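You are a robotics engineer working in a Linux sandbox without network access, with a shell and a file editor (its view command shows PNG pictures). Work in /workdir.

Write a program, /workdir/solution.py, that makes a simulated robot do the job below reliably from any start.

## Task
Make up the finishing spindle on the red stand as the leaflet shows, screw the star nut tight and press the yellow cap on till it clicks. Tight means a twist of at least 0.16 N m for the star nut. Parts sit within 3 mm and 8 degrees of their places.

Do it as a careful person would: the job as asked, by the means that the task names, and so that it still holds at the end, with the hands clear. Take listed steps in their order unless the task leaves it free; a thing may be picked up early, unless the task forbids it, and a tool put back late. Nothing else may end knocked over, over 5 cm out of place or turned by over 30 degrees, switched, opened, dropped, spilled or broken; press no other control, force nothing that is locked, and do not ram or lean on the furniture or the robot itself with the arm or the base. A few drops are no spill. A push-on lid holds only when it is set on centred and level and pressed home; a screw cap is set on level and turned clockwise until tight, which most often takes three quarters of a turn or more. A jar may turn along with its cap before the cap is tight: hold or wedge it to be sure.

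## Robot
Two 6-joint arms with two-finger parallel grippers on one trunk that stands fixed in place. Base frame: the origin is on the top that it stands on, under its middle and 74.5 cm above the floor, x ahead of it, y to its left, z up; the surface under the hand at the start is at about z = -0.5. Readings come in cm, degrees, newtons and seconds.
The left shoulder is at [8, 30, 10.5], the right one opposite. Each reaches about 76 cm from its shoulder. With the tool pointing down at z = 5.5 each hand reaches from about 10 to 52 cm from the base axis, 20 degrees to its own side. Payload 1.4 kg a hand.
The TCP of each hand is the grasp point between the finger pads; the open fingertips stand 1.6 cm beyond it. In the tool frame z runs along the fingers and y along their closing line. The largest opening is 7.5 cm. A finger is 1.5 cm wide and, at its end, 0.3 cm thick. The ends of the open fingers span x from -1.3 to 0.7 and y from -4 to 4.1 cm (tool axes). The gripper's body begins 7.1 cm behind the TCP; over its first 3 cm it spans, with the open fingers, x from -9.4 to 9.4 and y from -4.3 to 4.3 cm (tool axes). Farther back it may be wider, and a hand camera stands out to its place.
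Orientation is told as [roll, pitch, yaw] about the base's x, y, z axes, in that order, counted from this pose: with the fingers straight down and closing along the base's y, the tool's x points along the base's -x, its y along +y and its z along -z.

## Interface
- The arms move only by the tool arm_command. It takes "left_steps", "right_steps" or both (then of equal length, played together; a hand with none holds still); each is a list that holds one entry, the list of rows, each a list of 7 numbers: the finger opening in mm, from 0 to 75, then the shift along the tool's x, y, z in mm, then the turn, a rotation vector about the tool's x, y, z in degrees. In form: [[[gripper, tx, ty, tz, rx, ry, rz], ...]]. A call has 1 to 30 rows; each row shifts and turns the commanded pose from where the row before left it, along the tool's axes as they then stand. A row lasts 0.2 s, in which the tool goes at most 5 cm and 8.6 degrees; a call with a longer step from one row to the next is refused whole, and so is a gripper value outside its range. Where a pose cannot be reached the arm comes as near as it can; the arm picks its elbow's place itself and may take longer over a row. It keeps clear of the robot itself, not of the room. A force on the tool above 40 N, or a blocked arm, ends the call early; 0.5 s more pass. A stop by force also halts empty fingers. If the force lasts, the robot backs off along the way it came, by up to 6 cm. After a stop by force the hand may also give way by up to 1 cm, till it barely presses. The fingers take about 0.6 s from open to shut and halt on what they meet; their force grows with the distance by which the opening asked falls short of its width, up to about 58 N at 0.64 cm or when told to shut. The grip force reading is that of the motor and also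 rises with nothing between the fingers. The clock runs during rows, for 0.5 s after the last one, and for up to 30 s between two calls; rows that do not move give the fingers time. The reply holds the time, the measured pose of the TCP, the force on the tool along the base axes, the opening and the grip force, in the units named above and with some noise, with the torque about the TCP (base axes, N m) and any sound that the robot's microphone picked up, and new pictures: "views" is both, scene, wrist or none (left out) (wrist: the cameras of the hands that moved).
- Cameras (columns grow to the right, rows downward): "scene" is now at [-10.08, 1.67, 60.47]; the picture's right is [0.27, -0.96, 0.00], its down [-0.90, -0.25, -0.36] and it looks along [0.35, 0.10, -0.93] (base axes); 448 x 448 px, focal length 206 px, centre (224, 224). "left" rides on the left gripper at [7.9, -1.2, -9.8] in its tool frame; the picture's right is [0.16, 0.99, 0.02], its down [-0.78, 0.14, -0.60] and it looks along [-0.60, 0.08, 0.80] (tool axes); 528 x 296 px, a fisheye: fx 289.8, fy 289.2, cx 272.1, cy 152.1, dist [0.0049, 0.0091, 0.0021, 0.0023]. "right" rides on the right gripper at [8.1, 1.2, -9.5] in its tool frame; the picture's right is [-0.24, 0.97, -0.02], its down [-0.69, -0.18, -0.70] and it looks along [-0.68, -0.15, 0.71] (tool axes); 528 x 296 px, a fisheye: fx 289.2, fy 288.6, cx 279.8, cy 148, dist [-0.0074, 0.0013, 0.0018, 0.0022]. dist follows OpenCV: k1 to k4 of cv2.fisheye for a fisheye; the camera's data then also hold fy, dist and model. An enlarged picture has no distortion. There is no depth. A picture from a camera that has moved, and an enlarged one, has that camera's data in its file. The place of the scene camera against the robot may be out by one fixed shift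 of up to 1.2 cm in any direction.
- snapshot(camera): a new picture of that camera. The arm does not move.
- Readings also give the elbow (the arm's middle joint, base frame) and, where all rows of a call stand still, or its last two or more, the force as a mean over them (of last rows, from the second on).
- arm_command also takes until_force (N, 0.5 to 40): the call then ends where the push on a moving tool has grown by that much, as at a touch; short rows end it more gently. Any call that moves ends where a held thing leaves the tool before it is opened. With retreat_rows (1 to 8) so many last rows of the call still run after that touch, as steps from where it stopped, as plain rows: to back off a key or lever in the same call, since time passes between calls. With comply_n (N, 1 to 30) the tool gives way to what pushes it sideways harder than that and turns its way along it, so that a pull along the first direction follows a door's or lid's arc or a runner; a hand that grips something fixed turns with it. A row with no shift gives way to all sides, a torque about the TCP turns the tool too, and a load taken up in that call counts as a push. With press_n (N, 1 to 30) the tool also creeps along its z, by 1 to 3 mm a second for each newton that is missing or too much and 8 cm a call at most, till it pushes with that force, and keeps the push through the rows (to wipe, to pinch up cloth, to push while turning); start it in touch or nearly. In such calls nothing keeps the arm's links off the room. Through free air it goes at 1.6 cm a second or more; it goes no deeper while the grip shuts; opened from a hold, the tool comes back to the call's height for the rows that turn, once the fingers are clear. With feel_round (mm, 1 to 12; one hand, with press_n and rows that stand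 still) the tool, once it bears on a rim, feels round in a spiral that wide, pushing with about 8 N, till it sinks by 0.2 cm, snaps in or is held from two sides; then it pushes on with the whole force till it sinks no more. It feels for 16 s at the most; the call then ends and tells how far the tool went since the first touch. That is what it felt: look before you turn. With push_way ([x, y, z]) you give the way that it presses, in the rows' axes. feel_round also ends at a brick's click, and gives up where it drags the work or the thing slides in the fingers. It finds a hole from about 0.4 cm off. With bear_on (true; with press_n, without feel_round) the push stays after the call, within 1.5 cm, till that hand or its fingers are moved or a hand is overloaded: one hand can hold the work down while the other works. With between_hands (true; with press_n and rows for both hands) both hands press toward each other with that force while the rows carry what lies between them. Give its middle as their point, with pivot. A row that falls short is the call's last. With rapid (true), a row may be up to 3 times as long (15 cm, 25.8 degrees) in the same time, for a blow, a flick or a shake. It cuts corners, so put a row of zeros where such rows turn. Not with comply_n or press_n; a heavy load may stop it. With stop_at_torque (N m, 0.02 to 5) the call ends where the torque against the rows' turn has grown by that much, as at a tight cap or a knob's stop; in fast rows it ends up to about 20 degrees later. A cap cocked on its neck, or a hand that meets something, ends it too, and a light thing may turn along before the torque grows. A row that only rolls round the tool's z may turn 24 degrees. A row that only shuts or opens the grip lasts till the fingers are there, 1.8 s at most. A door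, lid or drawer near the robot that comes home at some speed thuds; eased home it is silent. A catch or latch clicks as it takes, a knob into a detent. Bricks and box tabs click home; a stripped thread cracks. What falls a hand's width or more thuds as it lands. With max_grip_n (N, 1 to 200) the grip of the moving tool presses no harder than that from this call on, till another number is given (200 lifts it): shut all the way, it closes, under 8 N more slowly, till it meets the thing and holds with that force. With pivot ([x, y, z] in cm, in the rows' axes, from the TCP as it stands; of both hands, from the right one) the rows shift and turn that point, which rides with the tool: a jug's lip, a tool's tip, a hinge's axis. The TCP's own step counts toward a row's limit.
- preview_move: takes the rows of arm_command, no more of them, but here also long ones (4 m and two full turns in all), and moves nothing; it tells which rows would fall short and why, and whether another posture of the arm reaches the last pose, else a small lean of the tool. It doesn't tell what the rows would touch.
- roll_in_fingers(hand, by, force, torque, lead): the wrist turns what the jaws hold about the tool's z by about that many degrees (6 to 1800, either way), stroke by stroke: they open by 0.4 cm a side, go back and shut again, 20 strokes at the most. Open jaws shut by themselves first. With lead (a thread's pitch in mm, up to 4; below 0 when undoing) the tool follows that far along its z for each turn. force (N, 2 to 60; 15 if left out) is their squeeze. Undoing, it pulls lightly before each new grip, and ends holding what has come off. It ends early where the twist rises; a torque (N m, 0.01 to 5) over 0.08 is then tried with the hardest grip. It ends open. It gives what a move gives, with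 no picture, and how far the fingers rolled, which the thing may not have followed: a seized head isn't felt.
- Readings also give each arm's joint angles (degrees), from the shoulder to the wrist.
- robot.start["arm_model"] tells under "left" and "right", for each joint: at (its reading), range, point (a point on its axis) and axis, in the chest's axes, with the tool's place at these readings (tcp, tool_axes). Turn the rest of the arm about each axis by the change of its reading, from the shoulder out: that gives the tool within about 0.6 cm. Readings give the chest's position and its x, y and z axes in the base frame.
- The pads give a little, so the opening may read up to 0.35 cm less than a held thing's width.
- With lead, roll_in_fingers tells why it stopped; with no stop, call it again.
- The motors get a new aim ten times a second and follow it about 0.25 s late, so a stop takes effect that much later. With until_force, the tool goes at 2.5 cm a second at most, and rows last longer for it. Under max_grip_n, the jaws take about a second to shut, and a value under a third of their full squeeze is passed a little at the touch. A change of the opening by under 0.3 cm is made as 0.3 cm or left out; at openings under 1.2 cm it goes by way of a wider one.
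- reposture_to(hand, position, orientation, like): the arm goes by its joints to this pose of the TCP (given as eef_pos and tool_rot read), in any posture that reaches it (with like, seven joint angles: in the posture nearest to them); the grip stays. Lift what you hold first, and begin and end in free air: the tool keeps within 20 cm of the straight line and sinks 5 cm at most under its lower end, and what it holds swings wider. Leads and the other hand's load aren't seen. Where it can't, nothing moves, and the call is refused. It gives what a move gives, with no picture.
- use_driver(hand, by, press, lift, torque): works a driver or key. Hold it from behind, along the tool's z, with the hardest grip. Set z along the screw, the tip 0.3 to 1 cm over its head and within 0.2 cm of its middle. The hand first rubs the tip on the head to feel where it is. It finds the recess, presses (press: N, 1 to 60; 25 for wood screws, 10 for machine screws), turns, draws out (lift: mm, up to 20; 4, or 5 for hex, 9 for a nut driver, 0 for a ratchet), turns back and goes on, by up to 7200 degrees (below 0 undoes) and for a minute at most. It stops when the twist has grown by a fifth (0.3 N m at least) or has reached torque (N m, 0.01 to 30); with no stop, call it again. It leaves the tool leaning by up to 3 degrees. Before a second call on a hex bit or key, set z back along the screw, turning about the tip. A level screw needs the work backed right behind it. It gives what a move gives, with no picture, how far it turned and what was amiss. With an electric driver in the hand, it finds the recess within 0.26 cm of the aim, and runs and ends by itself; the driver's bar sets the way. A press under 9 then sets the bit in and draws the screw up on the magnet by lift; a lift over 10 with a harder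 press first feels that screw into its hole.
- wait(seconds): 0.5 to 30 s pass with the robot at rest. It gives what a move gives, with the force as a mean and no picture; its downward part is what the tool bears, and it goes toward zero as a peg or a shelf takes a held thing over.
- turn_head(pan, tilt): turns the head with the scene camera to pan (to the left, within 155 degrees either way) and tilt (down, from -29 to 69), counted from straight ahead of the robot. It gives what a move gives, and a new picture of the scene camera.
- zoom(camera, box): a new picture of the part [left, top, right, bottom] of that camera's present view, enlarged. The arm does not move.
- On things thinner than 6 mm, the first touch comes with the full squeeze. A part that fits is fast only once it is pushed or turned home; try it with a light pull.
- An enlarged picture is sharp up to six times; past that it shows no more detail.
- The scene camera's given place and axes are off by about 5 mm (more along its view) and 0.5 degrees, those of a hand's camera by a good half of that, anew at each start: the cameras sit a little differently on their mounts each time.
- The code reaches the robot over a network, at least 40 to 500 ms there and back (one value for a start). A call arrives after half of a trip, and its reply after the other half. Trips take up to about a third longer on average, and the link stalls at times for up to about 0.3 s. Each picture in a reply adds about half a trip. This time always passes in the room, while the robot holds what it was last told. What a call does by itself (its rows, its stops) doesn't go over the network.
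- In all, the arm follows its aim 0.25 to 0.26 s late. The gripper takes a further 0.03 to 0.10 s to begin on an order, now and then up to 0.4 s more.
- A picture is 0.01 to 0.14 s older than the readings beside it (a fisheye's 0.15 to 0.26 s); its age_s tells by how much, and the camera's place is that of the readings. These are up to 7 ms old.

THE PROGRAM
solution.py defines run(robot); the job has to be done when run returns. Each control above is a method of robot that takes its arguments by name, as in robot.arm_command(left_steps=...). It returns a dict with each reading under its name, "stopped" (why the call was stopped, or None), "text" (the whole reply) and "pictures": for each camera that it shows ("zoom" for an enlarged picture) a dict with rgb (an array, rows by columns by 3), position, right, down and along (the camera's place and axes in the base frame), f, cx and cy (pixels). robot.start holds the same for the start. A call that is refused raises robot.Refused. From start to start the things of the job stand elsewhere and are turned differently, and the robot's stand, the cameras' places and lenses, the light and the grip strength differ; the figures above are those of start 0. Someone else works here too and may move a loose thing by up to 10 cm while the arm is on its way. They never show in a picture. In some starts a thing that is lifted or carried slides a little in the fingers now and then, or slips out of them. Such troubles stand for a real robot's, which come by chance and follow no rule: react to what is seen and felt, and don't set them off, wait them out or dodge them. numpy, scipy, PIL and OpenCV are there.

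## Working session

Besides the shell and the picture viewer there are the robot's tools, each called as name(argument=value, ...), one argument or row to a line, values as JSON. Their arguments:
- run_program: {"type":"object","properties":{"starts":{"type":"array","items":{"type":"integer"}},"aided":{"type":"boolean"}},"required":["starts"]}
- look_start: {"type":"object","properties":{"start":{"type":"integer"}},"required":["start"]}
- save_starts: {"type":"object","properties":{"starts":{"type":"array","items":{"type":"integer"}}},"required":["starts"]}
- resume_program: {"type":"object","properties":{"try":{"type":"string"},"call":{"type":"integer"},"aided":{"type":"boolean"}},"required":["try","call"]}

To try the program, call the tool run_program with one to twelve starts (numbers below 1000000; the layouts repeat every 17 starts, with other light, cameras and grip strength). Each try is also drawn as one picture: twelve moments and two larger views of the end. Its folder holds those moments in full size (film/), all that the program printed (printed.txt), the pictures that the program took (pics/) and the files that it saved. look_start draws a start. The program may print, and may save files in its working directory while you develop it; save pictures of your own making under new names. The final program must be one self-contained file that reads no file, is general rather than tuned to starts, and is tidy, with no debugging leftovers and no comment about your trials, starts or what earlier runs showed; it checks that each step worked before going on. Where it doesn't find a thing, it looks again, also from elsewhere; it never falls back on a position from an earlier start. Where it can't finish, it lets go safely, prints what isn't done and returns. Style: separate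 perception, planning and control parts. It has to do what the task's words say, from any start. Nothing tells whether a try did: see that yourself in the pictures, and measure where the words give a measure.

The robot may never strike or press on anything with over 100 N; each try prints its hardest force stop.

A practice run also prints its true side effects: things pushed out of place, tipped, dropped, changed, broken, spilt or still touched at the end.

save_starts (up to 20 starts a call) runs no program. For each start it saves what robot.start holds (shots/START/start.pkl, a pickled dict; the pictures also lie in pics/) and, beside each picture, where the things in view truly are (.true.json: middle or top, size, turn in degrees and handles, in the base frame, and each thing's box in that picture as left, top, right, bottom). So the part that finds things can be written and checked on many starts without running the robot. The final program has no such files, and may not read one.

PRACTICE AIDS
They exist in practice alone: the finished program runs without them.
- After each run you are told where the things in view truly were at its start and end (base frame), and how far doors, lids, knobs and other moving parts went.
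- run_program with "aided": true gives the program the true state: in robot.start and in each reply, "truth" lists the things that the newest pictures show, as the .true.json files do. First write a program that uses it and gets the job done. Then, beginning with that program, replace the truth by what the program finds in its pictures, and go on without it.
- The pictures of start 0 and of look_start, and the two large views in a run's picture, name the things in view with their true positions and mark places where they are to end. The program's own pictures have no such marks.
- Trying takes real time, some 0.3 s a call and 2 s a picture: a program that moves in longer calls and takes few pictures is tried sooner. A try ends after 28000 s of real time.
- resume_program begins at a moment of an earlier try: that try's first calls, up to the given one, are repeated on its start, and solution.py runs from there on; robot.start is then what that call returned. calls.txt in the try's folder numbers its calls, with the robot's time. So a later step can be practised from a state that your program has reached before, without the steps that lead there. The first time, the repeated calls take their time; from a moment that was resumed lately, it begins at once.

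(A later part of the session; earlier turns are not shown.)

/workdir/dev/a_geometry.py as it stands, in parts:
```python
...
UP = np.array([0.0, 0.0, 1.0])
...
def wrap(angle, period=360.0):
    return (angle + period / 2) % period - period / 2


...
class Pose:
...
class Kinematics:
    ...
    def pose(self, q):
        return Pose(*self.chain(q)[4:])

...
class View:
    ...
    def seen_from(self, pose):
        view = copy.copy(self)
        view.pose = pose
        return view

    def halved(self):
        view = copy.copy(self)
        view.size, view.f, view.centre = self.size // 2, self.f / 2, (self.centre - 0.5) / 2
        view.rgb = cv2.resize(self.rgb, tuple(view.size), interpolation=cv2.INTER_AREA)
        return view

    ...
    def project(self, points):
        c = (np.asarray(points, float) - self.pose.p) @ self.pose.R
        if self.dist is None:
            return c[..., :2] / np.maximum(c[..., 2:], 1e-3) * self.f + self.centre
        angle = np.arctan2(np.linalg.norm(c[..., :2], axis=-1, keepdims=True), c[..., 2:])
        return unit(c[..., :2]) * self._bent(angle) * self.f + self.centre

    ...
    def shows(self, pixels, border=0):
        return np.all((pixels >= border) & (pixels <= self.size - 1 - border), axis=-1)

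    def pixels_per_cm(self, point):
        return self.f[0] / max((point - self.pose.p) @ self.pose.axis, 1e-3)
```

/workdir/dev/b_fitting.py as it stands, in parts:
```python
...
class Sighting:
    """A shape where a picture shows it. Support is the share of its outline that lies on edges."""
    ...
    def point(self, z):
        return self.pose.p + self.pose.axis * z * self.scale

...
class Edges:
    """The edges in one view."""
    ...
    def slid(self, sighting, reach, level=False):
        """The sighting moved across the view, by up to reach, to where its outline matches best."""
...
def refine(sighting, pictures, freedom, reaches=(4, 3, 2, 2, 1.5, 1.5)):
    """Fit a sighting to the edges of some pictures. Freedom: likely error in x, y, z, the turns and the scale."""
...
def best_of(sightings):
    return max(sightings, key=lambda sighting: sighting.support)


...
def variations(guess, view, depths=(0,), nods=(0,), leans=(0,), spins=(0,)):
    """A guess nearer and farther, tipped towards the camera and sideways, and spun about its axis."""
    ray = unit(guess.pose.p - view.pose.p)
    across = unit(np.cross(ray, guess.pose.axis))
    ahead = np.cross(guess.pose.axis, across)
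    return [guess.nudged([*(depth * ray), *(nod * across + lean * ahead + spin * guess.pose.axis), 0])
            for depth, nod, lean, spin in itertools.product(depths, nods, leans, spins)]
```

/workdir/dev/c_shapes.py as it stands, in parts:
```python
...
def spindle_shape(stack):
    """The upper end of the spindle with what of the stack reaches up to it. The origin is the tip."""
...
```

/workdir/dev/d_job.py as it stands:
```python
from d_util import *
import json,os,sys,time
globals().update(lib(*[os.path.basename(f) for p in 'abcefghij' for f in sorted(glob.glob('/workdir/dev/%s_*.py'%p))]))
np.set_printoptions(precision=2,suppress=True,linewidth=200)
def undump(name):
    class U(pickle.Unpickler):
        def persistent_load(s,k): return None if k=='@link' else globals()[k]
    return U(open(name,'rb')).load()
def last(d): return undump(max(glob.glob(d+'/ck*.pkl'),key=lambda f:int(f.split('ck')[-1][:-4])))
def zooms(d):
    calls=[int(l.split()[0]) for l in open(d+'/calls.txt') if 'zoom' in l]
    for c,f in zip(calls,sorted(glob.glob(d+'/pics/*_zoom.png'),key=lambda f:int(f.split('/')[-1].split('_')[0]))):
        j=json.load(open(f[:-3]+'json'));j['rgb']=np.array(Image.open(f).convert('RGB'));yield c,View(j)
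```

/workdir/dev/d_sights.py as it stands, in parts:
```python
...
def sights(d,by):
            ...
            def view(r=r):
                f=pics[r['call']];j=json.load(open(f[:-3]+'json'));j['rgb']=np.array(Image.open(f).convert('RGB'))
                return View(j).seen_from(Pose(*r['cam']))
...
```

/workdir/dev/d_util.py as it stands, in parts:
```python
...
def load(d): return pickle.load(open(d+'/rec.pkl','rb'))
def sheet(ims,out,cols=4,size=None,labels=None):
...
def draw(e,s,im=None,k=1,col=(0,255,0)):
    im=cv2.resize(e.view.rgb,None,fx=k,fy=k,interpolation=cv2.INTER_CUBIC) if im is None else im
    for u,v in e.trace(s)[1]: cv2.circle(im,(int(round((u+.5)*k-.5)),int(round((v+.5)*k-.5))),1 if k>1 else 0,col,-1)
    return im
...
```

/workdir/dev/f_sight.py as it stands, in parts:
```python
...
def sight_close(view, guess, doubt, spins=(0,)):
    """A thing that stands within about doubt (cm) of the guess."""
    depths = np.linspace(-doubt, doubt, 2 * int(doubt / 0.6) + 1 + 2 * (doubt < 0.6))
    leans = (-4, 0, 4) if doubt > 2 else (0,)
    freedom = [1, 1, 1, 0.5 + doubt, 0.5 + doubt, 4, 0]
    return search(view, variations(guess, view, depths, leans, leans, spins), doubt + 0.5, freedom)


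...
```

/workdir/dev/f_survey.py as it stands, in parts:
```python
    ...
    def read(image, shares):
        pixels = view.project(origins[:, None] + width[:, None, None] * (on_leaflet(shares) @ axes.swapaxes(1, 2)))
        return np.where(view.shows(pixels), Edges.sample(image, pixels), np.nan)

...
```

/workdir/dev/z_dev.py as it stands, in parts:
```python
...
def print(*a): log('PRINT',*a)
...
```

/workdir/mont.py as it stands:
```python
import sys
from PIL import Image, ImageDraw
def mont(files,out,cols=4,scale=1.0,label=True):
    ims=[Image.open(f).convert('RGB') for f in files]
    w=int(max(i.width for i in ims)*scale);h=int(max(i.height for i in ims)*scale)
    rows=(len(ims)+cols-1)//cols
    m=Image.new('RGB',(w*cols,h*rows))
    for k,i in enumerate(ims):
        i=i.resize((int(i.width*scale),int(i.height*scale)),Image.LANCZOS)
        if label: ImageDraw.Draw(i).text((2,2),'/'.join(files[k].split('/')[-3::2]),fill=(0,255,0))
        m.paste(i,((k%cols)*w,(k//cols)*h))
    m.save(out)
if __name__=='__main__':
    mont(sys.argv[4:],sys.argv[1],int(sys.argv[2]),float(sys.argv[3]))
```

View /workdir/pics/m.png

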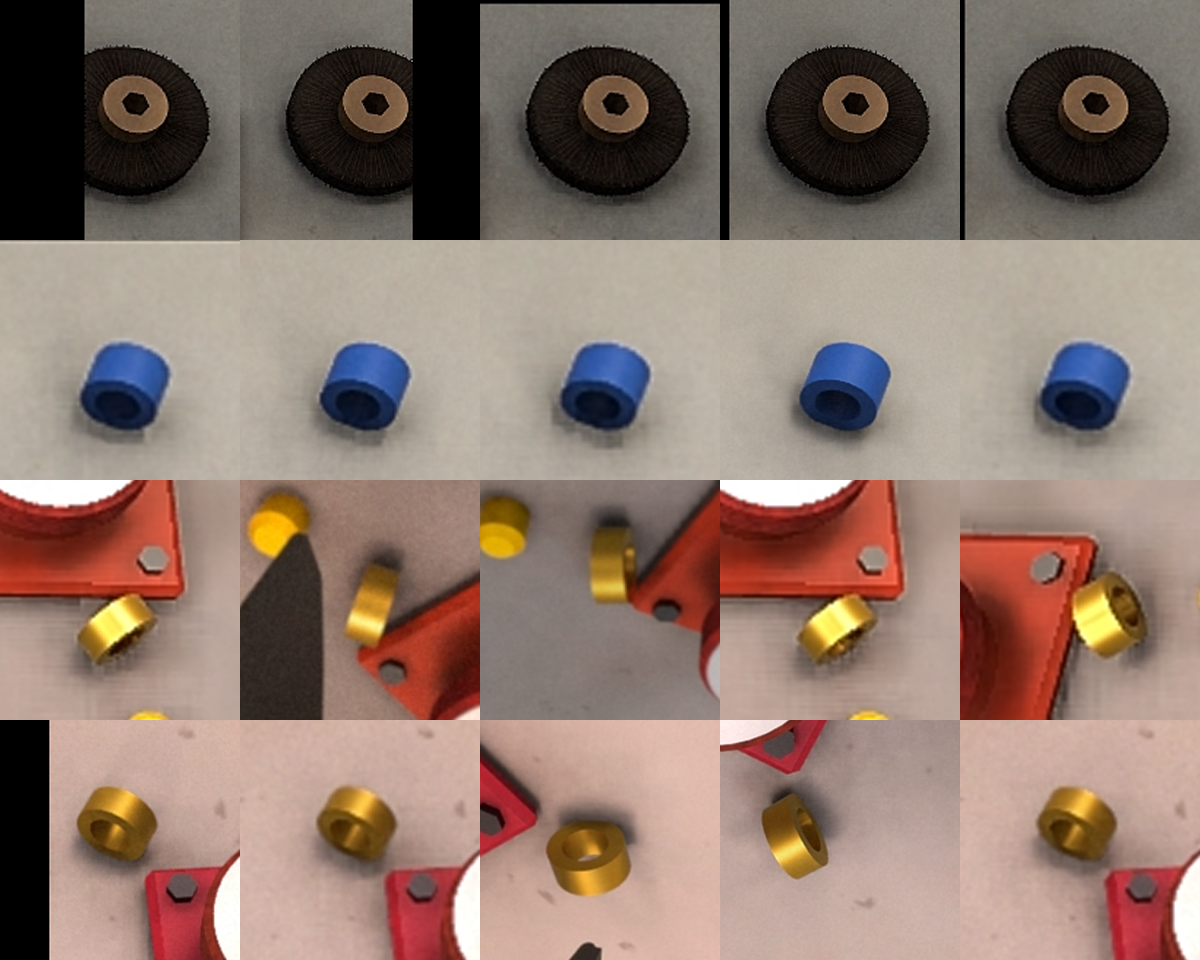

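```bash
cd /workdir; sed -n 307,309p runs/038_start307/log.txt; N=$(sed -n 307p runs/038_start307/log.txt | awk '{printf "%03d",$2}'); M=$(sed -n 308p runs/038_start307/log.txt | awk '{printf "%03d",$2}'); grep -n "on spindle" runs/038_start305/log.txt; grep -n "thread cap\|sight" runs/038_start309/log.txt | tail -6; python mont.py pics/m.png 4 0.7 runs/038_start307/s$N.jpg runs/038_start307/s$M.jpg runs/038_start305/s052.jpg $(ls runs/038_start309/s*.jpg | tail -3)
```

```text
    sight 91 #305 off [-0.04 -0.    0.04] lean [-0.89  0.41] yaw 17.0 (-13.0) sup 0.41
    sight 92 #305 off [ 1.97 -1.   -2.68] lean [-6.14  1.37] yaw 17.3 (0.4) sup 0.64
   close_up bristle wheel [ 30.14 -20.81  -0.13] yaw 0 like 0.41
105:    sight 39 on spindle [ 0.02 -0.04 -0.4 ] lean [-1.51  0.27] sup 0.42
149:    sight 52 on spindle [-0.   -0.02 -0.33] lean [-1.68 -0.15] sup 0.37
198:    sight 65 on spindle [-0.21  0.08  1.25] lean [-0.11 -0.28] sup 0.55
205:    sight 67 on spindle [-0.2   0.08  1.23] lean [-0.14 -0.26] sup 0.56
698:    sight 195 #658 off [-0.21 -0.02  0.  ] lean [0.   0.02] yaw 0.0 (0.0) sup 0.42
699:    sight 196 #658 off [ 1.52  0.75 -0.88] lean [-29.47  -0.45] yaw 0.1 (0.8) sup 0.60
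700:   close_up thread cap [35.09 39.15  1.12] yaw 0 like 0.60 PROPPED [-0.51 -0.01  0.86]
706:    sight 197 #664 off [ 0.64  0.07 -0.49] lean [-26.7   -0.68] yaw 0.1 (-0.1) sup 0.31
707:PRINT Setback: the thread cap is not where it was seen.
709:PRINT The spindle is not made up: end; still to be fitted: star nut, thread cap.
```

View /workdir/pics/m.png

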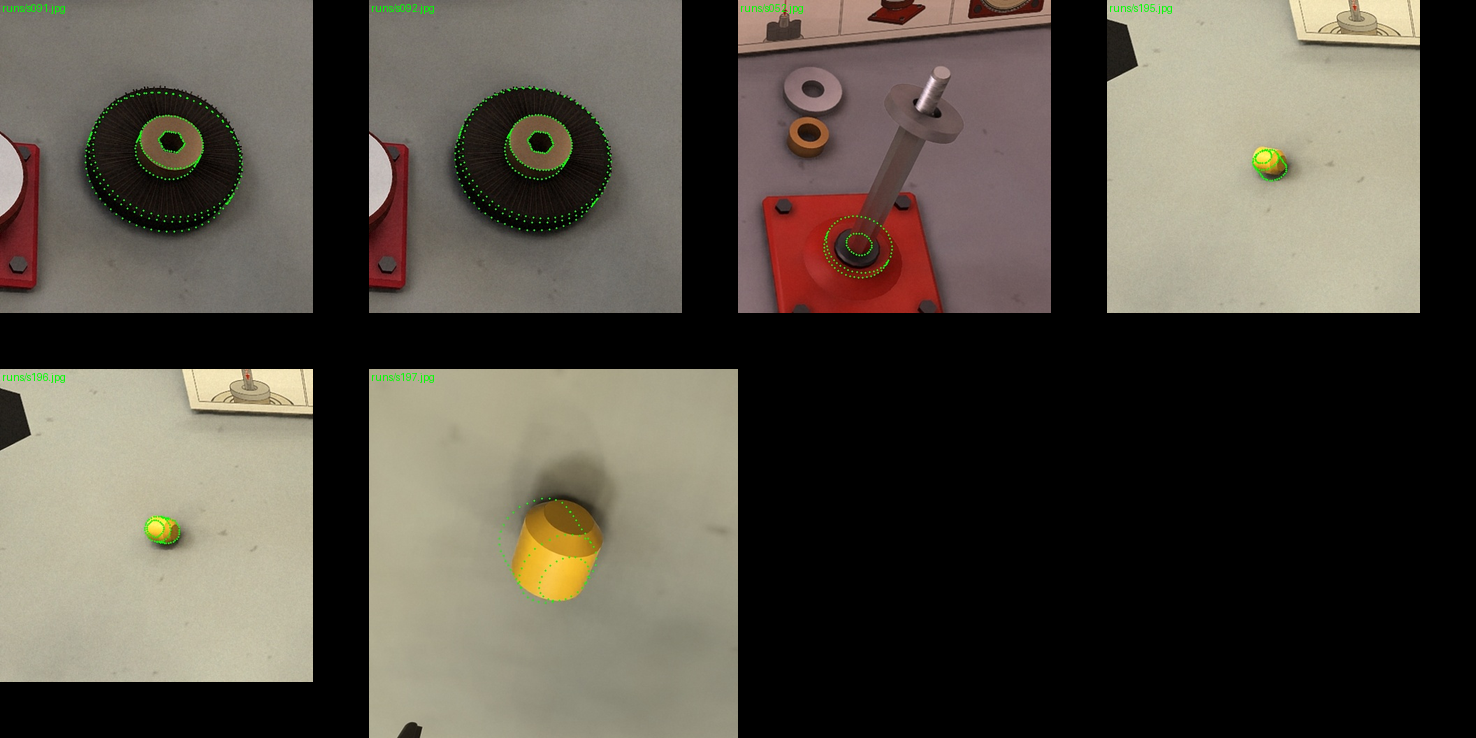

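```bash
cd /workdir; cat > stall.py <<'E'
import sys,re,numpy as np
from collections import Counter
tot=Counter()
for d in sys.argv[1:]:
    txt=open(d+'/log.txt').read()
    for blk in txt.split('=====')[1:]:
        name=blk.split()[0]
        for seg in blk.split('on_spindle')[:-1]:
            if 'held tilt' not in seg or 'DROP' in seg: continue
            tail=seg[seg.rindex('held tilt'):];held=tail.split('\n')[0]
            tail=tail.split(' grip ')[0]
            m=[np.array(x.split(),float) for x in re.findall(r'move .* miss \[([^\]]*)\]',tail)]
            tot[name]+=1
            if m and m[0][2]>1.4: print(d[5:],name,held[5:],*[x.round(1).tolist() for x in m[:5]])
print(tot)
E
python stall.py runs/03[4-8]_* | cut -c1-220 | head -50; grep -h -B3 -A1 "out of reach" runs/03[78]_*/log.txt | grep -v preview | cut -c1-330 | head -40
```

```text
035_start106 scouring tilt 50.1 twist 0.0 tip [-0.13 -0.03  2.47] roll 0.0 [0.1, -0.3, 2.1] [0.1, -0.2, 2.1] [0.1, -0.0, 0.6] [-0.1, -0.1, -0.1] [0.0, -0.1, 0.1]
035_start112 short tilt 41.6 twist 0.0 tip [-0.26  0.    0.16] roll -0.5 [0.0, -0.0, 1.4] [0.0, 0.0, 1.4] [-0.0, 0.0, 1.4] [0.0, 0.1, 1.0] [0.0, 0.2, 0.4]
037_start106 calico tilt 49.4 twist 0.0 tip [-0.2  -0.05  2.24] roll 0.3 [-0.1, -0.2, 2.0] [-0.1, -0.2, 2.0] [-0.0, -0.0, 0.9] [-0.0, -0.0, 0.9] [-0.1, -0.0, 0.2]
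037_start112 flange tilt 41.8 twist 0.0 tip [0.04 0.01 0.38] roll 1.4 [-0.1, 0.1, 2.3] [-0.2, 0.1, -0.3] [-0.2, 0.2, 0.4] [-0.2, 0.3, 0.3] [-0.3, 0.4, 0.3]
037_start204 scouring tilt 41.5 twist 0.0 tip [-0.22 -0.01  2.19] roll -0.3 [0.2, -0.2, 2.0] [0.2, -0.2, 2.0] [0.3, -0.2, 2.0] [0.2, -0.2, 2.0] [0.3, -0.1, 1.9]
037_start204 bristle tilt 45.5 twist 0.0 tip [-0.12  0.01  2.35] roll 0.0 [-0.2, -0.0, 2.0] [-0.2, -0.0, 2.1] [-0.1, -0.1, 1.9] [-0.2, -0.1, 2.1] [-0.1, -0.0, 1.9]
037_start204 calico tilt 37.7 twist 0.0 tip [0.04 0.03 2.27] roll 1.9 [-0.2, -0.0, 2.2] [-0.2, 0.0, 2.2] [-0.1, -0.0, 2.2] [-0.2, 0.0, 2.2] [-0.0, -0.1, 2.2]
038_start305 flange tilt 38.9 twist 0.0 tip [ 0.39 -0.06  0.42] roll -3.2 [0.3, 0.1, 2.5]
Counter({'flange': 55, 'scouring': 32, 'short': 29, 'bristle': 27, 'long': 23, 'calico': 23, 'star': 20, 'thread': 20})
    sight 91 #396 off [-0.01 -0.01  0.01] lean [0.55 0.71] yaw 54.6 (-0.0) sup 0.55
    held tilt 30.2 twist 0.0 tip [-0.03 -0.01  0.34] roll 0.1
  r move #397 t538 [25.52 -2.17 20.12] miss [-0.12 -0.08 -0.2 ] g 4.79 lag [ 0.12 -1.66  0.87 -2.02 -0.75  0.38] 0-+--0
    < 398 arm_command right hand out of reach, approached as far as the arm can: row 1 (row 1: the arm can't take that pose from this posture; short by 0.0 cm and 3.0 degrees)
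PRINT Setback: the right arm did not finish a move: out of reach.
  r move #401 t542 [25.67 -2.03 25.49] miss [0.15 0.1  0.38] g 6.89 lag [ 0.22  1.02 -1.06  1.1   0.25  0.42] 0+-+00
--
    cal [ 20.5  -16.22  -0.26  -2.34] 0.973 [-0.42 -0.2  -0.17 -1.92  0.02  2.04  0.28  0.36  0.13]
  l move #83 t132 [ 7.35 12.55  2.02] miss [ 0.06  0.05 -0.08] g 6.79 lag [ 0.43  0.59  0.74 -1.56  0.84  0.77] +++-++
  l settle #83 t132 [ 7.35 12.55  2.02] miss [ 0.06  0.05 -0.08] g 6.79 lag [ 0.43  0.59  0.74 -1.56  0.84  0.77] +++-++
    < 84 arm_command left hand out of reach, approached as far as the arm can: row 2 (row 2: the arm would meet the robot's body; short by 0.4 cm and 0.0 degrees)
PRINT Setback: the left arm did not finish a move: out of reach.
  l move #87 t137 [ 7.4  12.48  5.61] miss [ 0.02  0.06 -0.14] g 6.79 lag [ 0.01 -0.35 -1.41  1.3  -0.23 -0.14] 0--+00
--
  r move #524 t751 [25.65 -2.32 20.82] miss [-0.09  0.13 -0.06] g 4.19 lag [ 0.43 -1.82  0.68 -2.21 -0.   -0.28] 0-+---
  r move #525 t752 [25.65 -2.32 20.82] miss [-0.09  0.13 -0.06] g 4.19 lag [ 0.43 -1.82  0.68 -2.21 -0.   -0.28] 0-+--0
  r move #526 t754 [25.62 -2.31 19.34] miss [-0.12  0.13 -0.07] g 4.19 lag [ 0.35 -1.58  0.35 -1.88 -0.11 -0.37] 0-+---
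    < 527 arm_command right hand out of reach, approached as far as the arm can: row 1 (row 1: the arm can't take that pose from this posture; short by 0.0 cm and 3.0 degrees)
PRINT Setback: the right arm did not finish a move: out of reach.
  r move #530 t758 [25.74 -2.14 25.88] miss [0.17 0.11 0.57] g 5.98 lag [ 0.08  1.15 -1.41  1.22  0.25  0.43] 0+-+00
--
   best_pick True 3.36 right [24.78 27.31  0.08] tilt 42.0 az 51.86
   best_pick False
  r grip #335 t514 [ 31.59 -34.48  35.7 ] miss [-0.27 -0.    0.56] g 4.97 lag [-0.85 -0.38  0.98 -1.5  -1.48 -0.76] --+---
    < 339 arm_command right hand out of reach, approached as far as the arm can: row 13 (row 13: the arm would meet the other arm; short by 0.8 cm and 1.0 degrees)
PRINT Setback: the right arm did not finish a move: out of reach.
  r swing #343 t539 [ 32.04 -34.57  35.2 ] miss [ 0.05  0.01 -0.1 ] g 4.97 lag [-0.31 -0.42  0.95 -1.59 -0.02  1.02] --+---
```

```bash
cd /workdir; head -c 0 /dev/null; grep -m1 "flsc" runs/037_start204/log.txt; grep -B1 "    cal " runs/037_start204/log.txt | grep -v "^--" | paste - - | sed 's/off.*yaw/yaw/; s/\] \([01]\.[0-9]*\) .*/] \1/' | head -16; python - <<'E'
import re,numpy as np
txt=open('/workdir/runs/037_start204/log.txt').read()
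for blk in txt.split('=====')[1:]:
    seg=blk.split('on_spindle')[0]
    if 'held tilt' in seg:
        tail=seg[seg.rindex('held tilt'):].split(' grip ')[0]
        print(blk.split()[0],[x.split()[-1] for x in re.findall(r'move .* miss \[([^\]]*)\]',tail)])
E
python mont.py pics/m.png 3 0.9 runs/037_start204/s001.jpg runs/037_start204/s002.jpg $(ls runs/037_start204/s*.jpg | sed -n '21p;22p;25p;27p')
```

```text
[30.83 15.75 -0.5 ] 5.46 0.95 [39.34 -2.15 -0.51] 0.63 flscshbrlocaflstth ['left']
    sight 12 #35 yaw 28.1 (22.6) sup 0.49	    cal [30.58 14.11  1.49  6.51] 0.922
    sight 16 #51 yaw 13.8 (7.3) sup 0.40	    cal [28.65 12.86  4.13  7.66] 0.859
    sight 17 #59 yaw -3.5 (-5.7) sup 0.81	    cal [28.62 13.62  2.41  7.75] 0.880
    sight 18 #61 yaw -3.7 (-0.2) sup 0.75	    cal [29.52 13.78  1.23  8.16] 0.906
    sight 22 #83 yaw -0.1 (-0.1) sup 0.79	    cal [30.25 14.19  0.89  8.86] 0.920
    sight 23 #85 yaw 2.7 (-0.0) sup 0.66	    cal [30.62 14.25  0.36  9.01] 0.936
    sight 25 #95 yaw 6.5 (-2.5) sup 0.44	    cal [30.66 14.44 -0.05  7.98] 0.946
    sight 26 #97 yaw 5.2 (-2.8) sup 0.43	    cal [30.64 14.52  0.04  7.26] 0.946
    sight 31 #130 yaw 5.4 (0.7) sup 0.90	    cal [30.18 14.62  0.18  7.27] 0.935
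    sight 32 #132 yaw 5.8 (-0.1) sup 0.83	    cal [30.08 14.65  0.24  7.57] 0.930
    sight 35 #154 yaw 15.1 (1.9) sup 0.86	    cal [30.1  14.65  0.17  7.73] 0.931
    sight 36 #156 yaw 15.2 (0.7) sup 0.84	    cal [30.14 14.65  0.07  7.79] 0.933
    sight 38 #169 yaw -11.2 (-19.0) sup 0.54	    cal [30.18 14.66 -0.03  6.66] 0.937
    sight 43 #213 yaw -0.0 (0.0) sup 0.91	    cal [30.2  14.68  0.    6.78] 0.938
    sight 44 #215 yaw 0.2 (0.1) sup 0.82	    cal [30.19 14.72  0.04  6.84] 0.938
    sight 47 #237 yaw -0.0 (-0.0) sup 0.92	    cal [30.13 14.73  0.01  6.73] 0.935
flange ['0.18', '0.57', '0.89', '0.5', '0.52']
scouring ['1.97', '2.01', '1.97', '2.02', '1.91', '2.03', '1.88', '2.02', '1.83', '0.66', '0.8', '3.19', '1.7', '1.54']
short ['0.07', '0.18', '1.03', '0.55']
bristle ['2.01', '2.06', '1.88', '2.08', '1.89', '2.07', '1.89', '2.05', '1.89', '0.58', '0.12', '1.26', '0.28']
long ['0.08', '0.14', '1.14']
calico ['2.23', '2.24', '2.21', '2.23', '2.18', '2.26', '2.18', '2.21', '2.15', '0.72', '0.72', '0.38']
flange ['-0.07']
star ['0.72']
thread ['0.33']
```

View /workdir/pics/m.png

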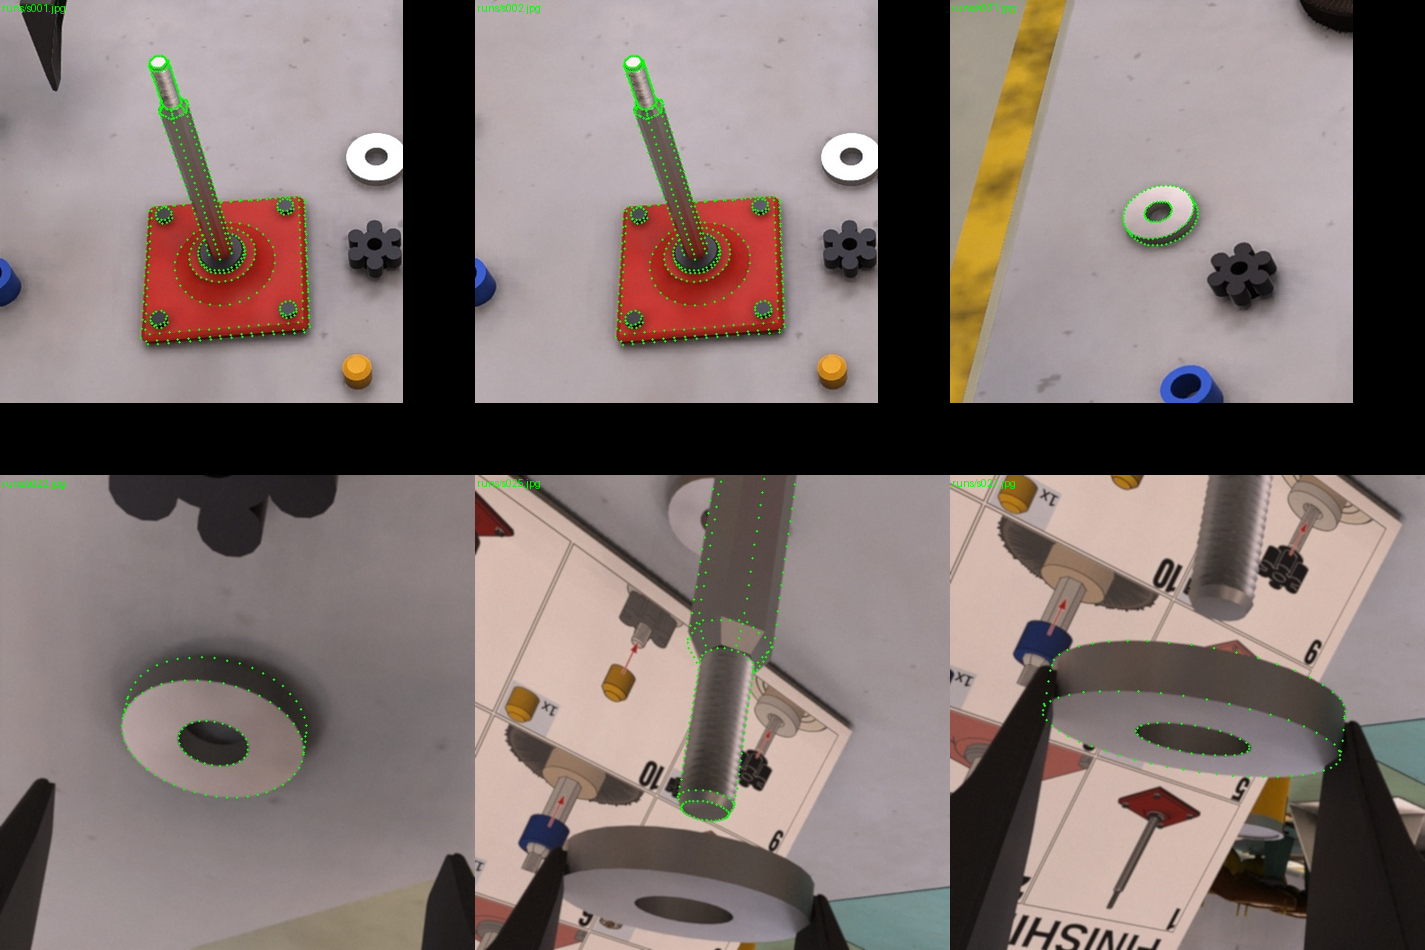

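```bash
cd /workdir/dev; cat > d_t3.py <<'E'
from d_job import *
for d in sys.argv[1:]:
    recs={r['call']:r for r in pickle.load(open(d+'/sights.pkl','rb')) if 'study_spindle' in r['by']};out=[];n=0
    for c,v in zooms(d):
        if c in recs:
            r=recs[c];v=v.seen_from(Pose(*r['cam']));g=Sighting(spindle_shape([]),Pose(*r['guess']),r['scale'])
            doubt=3 if v.pixels_per_cm(g.pose.p-2.5*UP)<v.size[0]/11.5 else 1.2
            f=[sight_close(v,g,doubt,(s,)) for s in (0,30)];b=sight_close(v,g,doubt,(0,30))
            out.append('%s%.2f/%.2f>%.0f'%('*'*(doubt==3),f[0].support,f[1].support,wrap(b.pose.yaw-g.pose.yaw,60)))
        if c>max(recs): break
    print(d[-4:],*out,flush=True)
E
(python d_t3.py ../runs/037_* > /tmp/a.txt & python d_t3.py ../runs/038_* > /tmp/b.txt; wait); cat /tmp/a.txt /tmp/b.txt
```

```text
t106 *0.53/0.31>-0 0.55/0.40>3 0.62/0.42>-1 0.58/0.39>1 0.53/0.41>1 *0.67/0.45>0 0.66/0.42>-1 *0.62/0.39>-21 0.61/0.41>-0 0.61/0.33>1
t110 *0.64/0.64>3 0.65/0.44>-2 *0.54/0.38>-2 0.67/0.48>0 0.64/0.63>-2 *0.56/0.39>-2 0.68/0.40>0 *0.61/0.36>28 0.66/0.66>2 0.63/0.48>0
t112 *0.69/0.39>1 0.70/0.42>-0 0.71/0.44>1 0.65/0.62>-0 0.70/0.45>0 *0.65/0.65>3 0.55/0.42>1 0.50/0.37>-2 0.57/0.39>1 0.52/0.44>-4
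t115 *0.68/0.48>-1 0.62/0.62>2 *0.58/0.42>-1 0.56/0.38>0 0.67/0.47>-1 *0.18/0.63>1 *0.63/0.63>30 0.62/0.38>3 0.62/0.40>2 0.56/0.37>2
t117 *0.72/0.63>3 0.56/0.19>0 0.60/0.45>-1 *0.52/0.26>-1 0.62/0.45>-1 *0.55/0.44>-4 0.61/0.38>2 *0.72/0.46>2 0.69/0.69>2 0.55/0.44>1
t203 *0.72/0.72>2 0.66/0.46>-1 0.68/0.43>-2 0.59/0.42>-1 0.66/0.44>-1 *0.69/0.40>1 0.67/0.42>-0 0.69/0.69>-0 0.65/0.66>0 0.73/0.73>1
t204 *0.49/0.60>27 0.33/0.65>29 0.34/0.63>28 0.28/0.19>-14 0.40/0.60>28
t205 *0.69/0.51>3 0.59/0.39>-1 0.70/0.45>-1 0.64/0.28>-0 0.67/0.40>-0 *0.61/0.39>3 0.73/0.73>3 0.63/0.59>1 0.66/0.43>1 0.68/0.45>0
t207 *0.67/0.50>0 0.57/0.40>-0 *0.68/0.45>-0 0.57/0.21>-4 0.67/0.47>1 *0.69/0.69>2 0.74/0.52>-2 0.68/0.55>-1 0.74/0.50>-0 0.62/0.31>-1
t209 *0.58/0.36>2 0.58/0.42>1 0.58/0.43>-1 0.57/0.39>0 0.60/0.46>0 *0.61/0.46>-0 0.57/0.37>1 *0.71/0.30>1 0.58/0.37>0 0.62/0.37>1
t211 *0.68/0.45>-2 0.58/0.22>-0 0.67/0.43>0 0.65/0.65>-1 0.68/0.46>1 *0.64/0.54>-0 0.64/0.44>1 *0.67/0.43>-1 0.69/0.46>1 0.60/0.40>0
t216 *0.68/0.68>-1 0.66/0.36>0 *0.65/0.37>-14 0.69/0.46>0 0.61/0.41>-0 *0.57/0.40>1 0.51/0.32>-0 0.62/0.40>1 *0.49/0.32>1 0.49/0.29>-1
t301 *0.70/0.70>-1 0.65/0.37>-0 0.69/0.47>-1 *0.68/0.33>0 0.67/0.50>-0 *0.70/0.49>0 0.67/0.40>1 0.70/0.36>1 0.62/0.51>3 0.63/0.33>-0
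t302 *0.69/0.47>-1 0.64/0.50>1 0.65/0.44>-0 0.61/0.45>0 0.63/0.44>-0 *0.24/0.58>-7 *0.48/0.47>30 *0.23/0.21>-1 0.29/0.30>-24 0.08/0.14>30
t303 *0.70/0.70>3 0.67/0.42>-2 0.61/0.42>-2 0.64/0.31>-1 0.63/0.43>-2 *0.59/0.34>3 0.52/0.34>-1 0.66/0.41>2 *0.58/0.36>1 0.62/0.41>0
t304 *0.71/0.39>2 0.64/0.43>1 0.65/0.48>-1 0.63/0.28>0 0.63/0.47>-1 *0.72/0.43>-2 0.66/0.53>2 0.76/0.46>0 0.70/0.70>0 0.67/0.43>0
t305 *0.74/0.67>0 0.66/0.43>1 0.70/0.46>-1 0.69/0.42>0 0.63/0.45>-1 *0.57/0.37>0 0.52/0.38>-1 0.59/0.40>0 0.56/0.38>-1 0.56/0.34>1
t307 *0.64/0.49>3 0.60/0.29>-1 0.72/0.45>-0 0.67/0.44>-0 0.69/0.42>-1 *0.59/0.44>2 0.67/0.67>4 0.62/0.40>1 0.68/0.48>0 0.56/0.38>-0
t309 *0.72/0.35>-27 0.67/0.67>-0 *0.76/0.42>0 0.68/0.22>-1 0.73/0.46>1 *0.66/0.60>2 0.72/0.40>-3 0.67/0.54>-7 0.74/0.50>-0 0.67/0.34>-1
t311 *0.79/0.45>1 0.70/0.35>2 0.68/0.47>0 *0.69/0.40>1 0.71/0.37>-0 *0.69/0.35>-1 0.71/0.50>-1 *0.67/0.33>1 *0.71/0.40>0 0.68/0.68>1
```

```bash
cd /workdir/dev; grep -B1 "    cal " ../runs/038_start302/log.txt | grep -v "^--" | paste - - | cut -c1-230 | sed -n 5,12p;  cat > d_t4.py <<'E'
from d_job import *
def search2(view, guesses, reach, freedom, n):
    coarse, fine = Edges(view.halved()), Edges(view)
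    rough = sorted((coarse.slid(guess, reach) for guess in guesses), key=lambda found: - found.support)
    return [refine(refine(found, [coarse], freedom, (5, 4, 3, 2)), [fine], freedom) for found in rough[:n]]
ims=[]
for d,sel in [('../runs/038_start302',range(5,10)),('../runs/037_start115',(5,6)),('../runs/038_start309',(0,))]:
    recs={r['call']:r for r in pickle.load(open(d+'/sights.pkl','rb')) if 'study_spindle' in r['by']};n=-1
    for c,v in zooms(d):
        if c in recs:
            n+=1
            if n not in sel: continue
            r=recs[c];v=v.seen_from(Pose(*r['cam']));g=Sighting(spindle_shape([]),Pose(*r['guess']),r['scale']);t=time.time()
            gs=variations(g,v,np.linspace(-3,3,11),(-4,0,4),(-4,0,4),(0,30))
            fs=search2(v,gs,3.5,[1,1,1,3.5,3.5,4,0],24);b=best_of(fs)
            print(d[-3:],n,np.array([f.support for f in fs]),b.pose.p-g.pose.p,'%.1fs'%(time.time()-t));ims.append(draw(Edges(v),g,draw(Edges(v),b),col=(255,0,255)))
        if c>max(recs): break
sheet(ims,'m.png',4,380)
E
python d_t4.py
```

```text
    sight 25 #47 off [ 0.05 -0.07 -0.06] lean [0.76 0.95] yaw -2.9 (-0.3) sup 0.63	    cal [ 20.02 -16.62  -0.28  -2.69] 0.976 [-0.82 -0.26  0.98 -2.97  0.61  2.05 -0.24  0.16 -0.07]
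    sight 27 #57 off [ 2.65  1.5  -3.77] lean [5.11 5.89] yaw -3.0 (-0.3) sup 0.48	    cal [ 20.36 -15.41   0.47  -2.39] 0.957 [-0.43 -5.08 -4.93  3.22 -1.54  1.79 -0.08 -0.44  0.2 ]
    sight 35 #80 off [-0.49  0.41 -1.06] lean [1.01 0.11] yaw -0.0 (-0.0) sup 0.82	    cal [ 20.45 -15.99  -0.02  -2.38] 0.968 [-0.26 -0.25 -0.33 -1.55  0.3   2.12  0.24  0.32  0.18]
    sight 36 #82 off [-0.05  0.03 -0.17] lean [ 0.86 -0.64] yaw 0.0 (0.0) sup 0.81	    cal [ 20.5  -16.22  -0.26  -2.34] 0.973 [-0.42 -0.2  -0.17 -1.92  0.02  2.04  0.28  0.36  0.13]
    sight 42 #102 off [0.12 0.13 4.59] lean [0.97 1.95] yaw -0.1 (-0.0) sup 0.58	    cal [ 20.6  -15.39   0.95  -1.79] 0.957 [-1.53 -5.27 -2.44  2.45 -2.42  0.28  0.38 -0.46  0.03]
    sight 43 #104 off [ 0.44 -0.92 -0.54] lean [0.5  1.21] yaw 1.4 (0.1) sup 0.77	    cal [ 20.54 -15.24   1.42  -1.85] 0.955 [-0.98 -6.13 -0.07  1.02 -2.27  1.41  0.34 -0.23  0.09]
    sight 49 #135 off [ 0.75 -2.23  2.94] lean [ 1.24 -1.54] yaw -0.1 (-0.1) sup 0.81	    cal [ 21.75 -14.98   1.77  -0.88] 0.955 [ 0.03 -2.83 -3.54  0.27 -1.14  2.67  3.85 -0.52  0.63]
    sight 50 #137 off [ 0.05  0.3  -0.14] lean [0.63 0.34] yaw -0.5 (-0.0) sup 0.77	    cal [ 21.71 -15.1    1.93  -0.96] 0.955 [-0.19 -2.73 -4.03  0.53 -1.04  2.61  3.89 -0.54  0.85]
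302 5 [0.24 0.21 0.18 0.19 0.17 0.18 0.17 0.24 0.18 0.18 0.2  0.58 0.17 0.19 0.17 0.19 0.21 0.21 0.19 0.19 0.2  0.16 0.21 0.58] [ 0.37 -1.8  -1.68] 0.7s
302 6 [0.46 0.21 0.47 0.17 0.48 0.46 0.21 0.47 0.47 0.15 0.47 0.47 0.17 0.46 0.14 0.48 0.18 0.46 0.16 0.46 0.47 0.15 0.16 0.13] [ 2.64  1.5  -3.77] 0.7s
302 7 [0.23 0.22 0.18 0.21 0.16 0.12 0.16 0.23 0.22 0.25 0.16 0.14 0.12 0.1  0.11 0.06 0.13 0.21 0.26 0.09 0.26 0.13 0.15 0.29] [ 2.1  -2.15  2.02] 0.9s
302 8 [0.53 0.25 0.27 0.26 0.36 0.33 0.54 0.29 0.4  0.29 0.39 0.34 0.54 0.24 0.31 0.34 0.39 0.51 0.34 0.31 0.36 0.36 0.47 0.36] [-2.02 -1.94  2.52] 0.9s
302 9 [0.38 0.38 0.34 0.34 0.36 0.37 0.37 0.48 0.37 0.25 0.31 0.42 0.41 0.42 0.33 0.38 0.47 0.38 0.29 0.28 0.37 0.53 0.52 0.51] [ 0.74 -3.91  2.01] 0.9s
115 5 [0.17 0.17 0.18 0.18 0.16 0.17 0.16 0.14 0.08 0.16 0.18 0.16 0.16 0.18 0.12 0.14 0.13 0.16 0.16 0.16 0.16 0.15 0.63 0.14] [ 0.1  -2.35 -2.65] 0.7s
115 6 [0.63 0.16 0.63 0.21 0.63 0.13 0.24 0.17 0.18 0.63 0.25 0.63 0.19 0.2  0.19 0.63 0.15 0.17 0.2  0.14 0.63 0.15 0.2  0.63] [ 0.   -1.32 -2.85] 0.7s
309 0 [0.34 0.34 0.35 0.35 0.41 0.34 0.35 0.34 0.72 0.34 0.32 0.71 0.41 0.34 0.7  0.44 0.39 0.72 0.7  0.7  0.34 0.7  0.7  0.51] [-0.71 -0.02  1.  ] 0.8s
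```

View /workdir/pics/m.png

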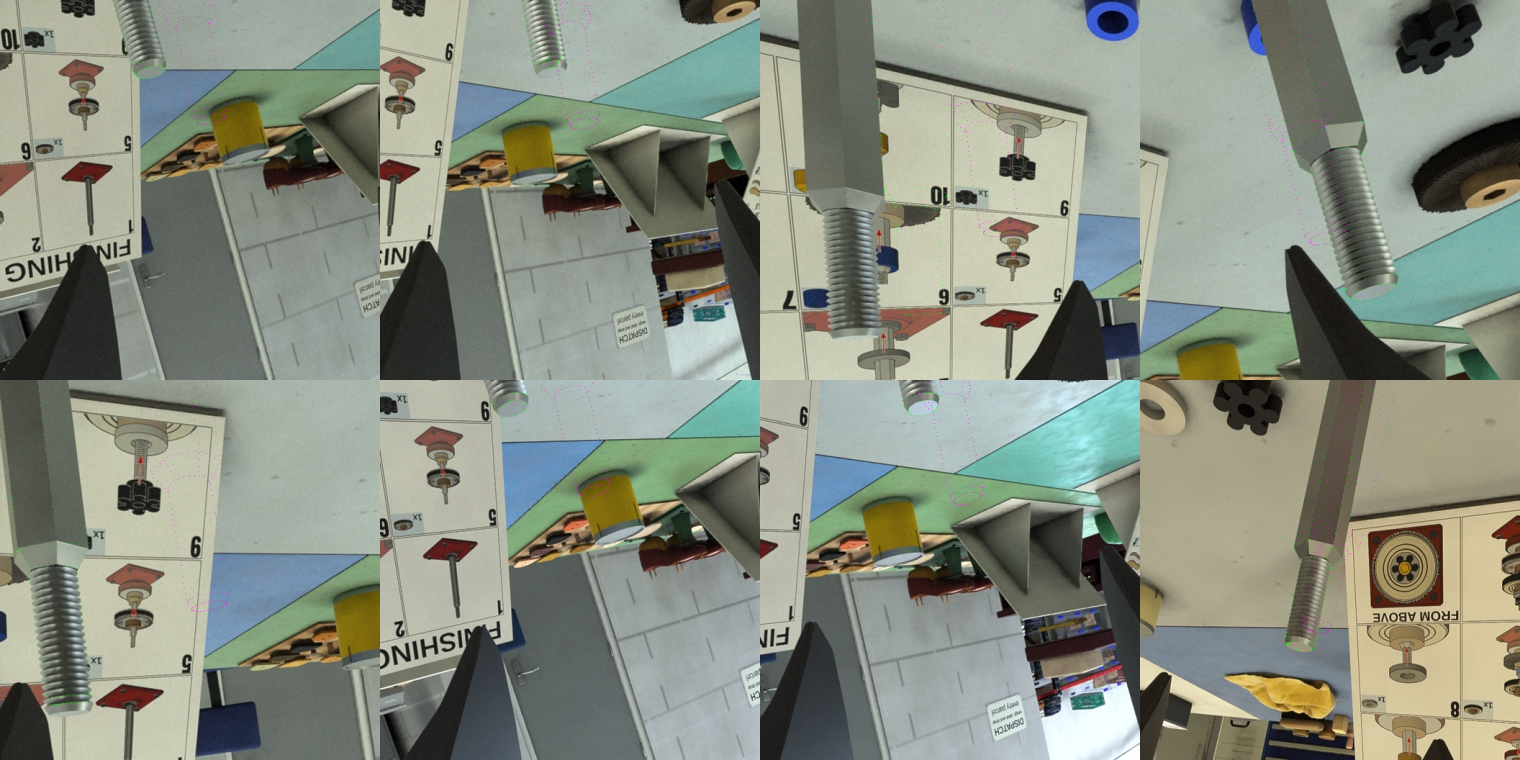

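```bash
cd /workdir/dev; cat ed.py x6.py x7.py; cat > d_t5.py <<'E'
from d_job import *
from collections import defaultdict
st=defaultdict(list)
for d in sys.argv[1:]:
    recs={r['call']:r for r in pickle.load(open(d+'/sights.pkl','rb')) if 'see_spindle' in r['by']}
    for c,v in zooms(d):
        if c in recs:
            r=recs[c];v=v.seen_from(Pose(*r['cam']));g=Sighting(None,Pose(*r['found']),r['scale'])
            zs=np.arange(0,-8,-.25);ok=v.shows(v.project([g.point(z) for z in zs]),3)
            st['study_spindle' in r['by']].append(-zs[ok].min() if ok.any() and ok[0] else 0)
for k,v in st.items(): print(k,len(v),np.sort(v)[:30])
E
python d_t5.py ../runs/037_*
```

```text
def sub(f,*pairs):
    s=open('/workdir/dev/'+f).read()
    for a,b in zip(pairs[::2],pairs[1::2]):
        assert s.count(a)==1,(f,s.count(a),a[:60]);s=s.replace(a,b)
    open('/workdir/dev/'+f,'w').write(s)
def between(f,a,b,new):
    s=open('/workdir/dev/'+f).read();assert s.count(a)==1,(f,a);i=s.index(a);j=s.index(b,i+len(a)) if b else len(s)
    open('/workdir/dev/'+f,'w').write(s[:i]+new+s[j:])
def run(robot):
    link=Link(robot);DEV['link']=link;DEV['calls']=355;DEV['F']=True
    World.seat=property(lambda s:s.tip-3.5*UP)
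    try:
        global spindle_shape
        spindle_shape=lambda st:shaft_shape(12).add(NUT.shape,-3.45)
        j,f,tip,az=undump('/workdir/runs/029_start14/ck355.pkl',link);a=f.arm;g=a.grasp;w=j.world;log(a.joints)
        tip=tip+[-.03,-.08,0]
        for d in (-1.2,-1.6,-2.0): f.lower(tip,az,d);tr('thread cap')
        q=a.true(a.goal);a.look(tip,7)
        for n in (3,6,9,12,15,18,21,24,28):
            a.follow(q[None],free=False,extra=a.kin.torques(q,tip,-n*UP)/a.STIFFNESS);show(a,'press %d'%n);tr('thread cap')
            if any('click' in s for s in link.sounds): break
        a.rest();show(a,'rest');tr('thread cap');checkpoint((j,f,tip,az))
        f.let_go();a.move(g.at(tip+3*UP,az));tr('thread cap');a.look(tip,7);f.park();j.surveyor.head.look([tip],5,0)
        checkpoint((j,f,tip,az))
    except Exception: log(traceback.format_exc())
import re
def run(robot):
    try:
        j=Job(robot);rng=np.random.default_rng(START);out=[]
        for f in j.fitters:
            a=f.arm;kin=a.kin;n=0;sg=np.sign(kin.base[1])
            while n<200:
                b=sg*rng.uniform(-55,110);z=rng.choice([1.5,3,5,8,12,16,20,26]);R=hand_axes(b+rng.uniform(-75,75)*rng.uniform(.3,1),rng.uniform(-25,66));a.opening=rng.uniform(3,7)
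                poses=[Pose(kin.base+r*heading(b)+z*UP,R) for r in np.linspace(28,8,26)];q=kin.along(poses)
                if kin.margin(q[:8]).min()<3: continue
                n+=1;rows=[];last=kin.pose(a.order)
                for x in [kin.pose(x) for x in np.linspace(a.order,q[0],5)[1:]]+poses:
                    s=last.inverse()@x;last=x;rows.append([10*a.opening,*(10*s.p).tolist(),*to_rotvec(s.R).tolist()])
                out.append((a.hand,a.opening,q,robot.preview_move(**{a.hand+'_steps':[rows]})['text']))
        pickle.dump(out,open('prev.pkl','wb'))
    except Exception: log(traceback.format_exc())
True 115 [0.75 5.   5.25 5.25 6.   6.75 6.75 7.   7.25 7.25 7.25 7.25 7.5  7.75 7.75 7.75 7.75 7.75 7.75 7.75 7.75 7.75 7.75 7.75 7.75 7.75 7.75 7.75 7.75 7.75]
False 181 [1.5  2.   3.   3.   3.25 3.5  3.5  3.5  3.5  3.5  3.75 3.75 3.75 3.75 3.75 3.75 3.75 4.   4.   4.   4.   4.   4.25 4.25 4.25 4.25 4.25 4.25 4.25 4.25]
```

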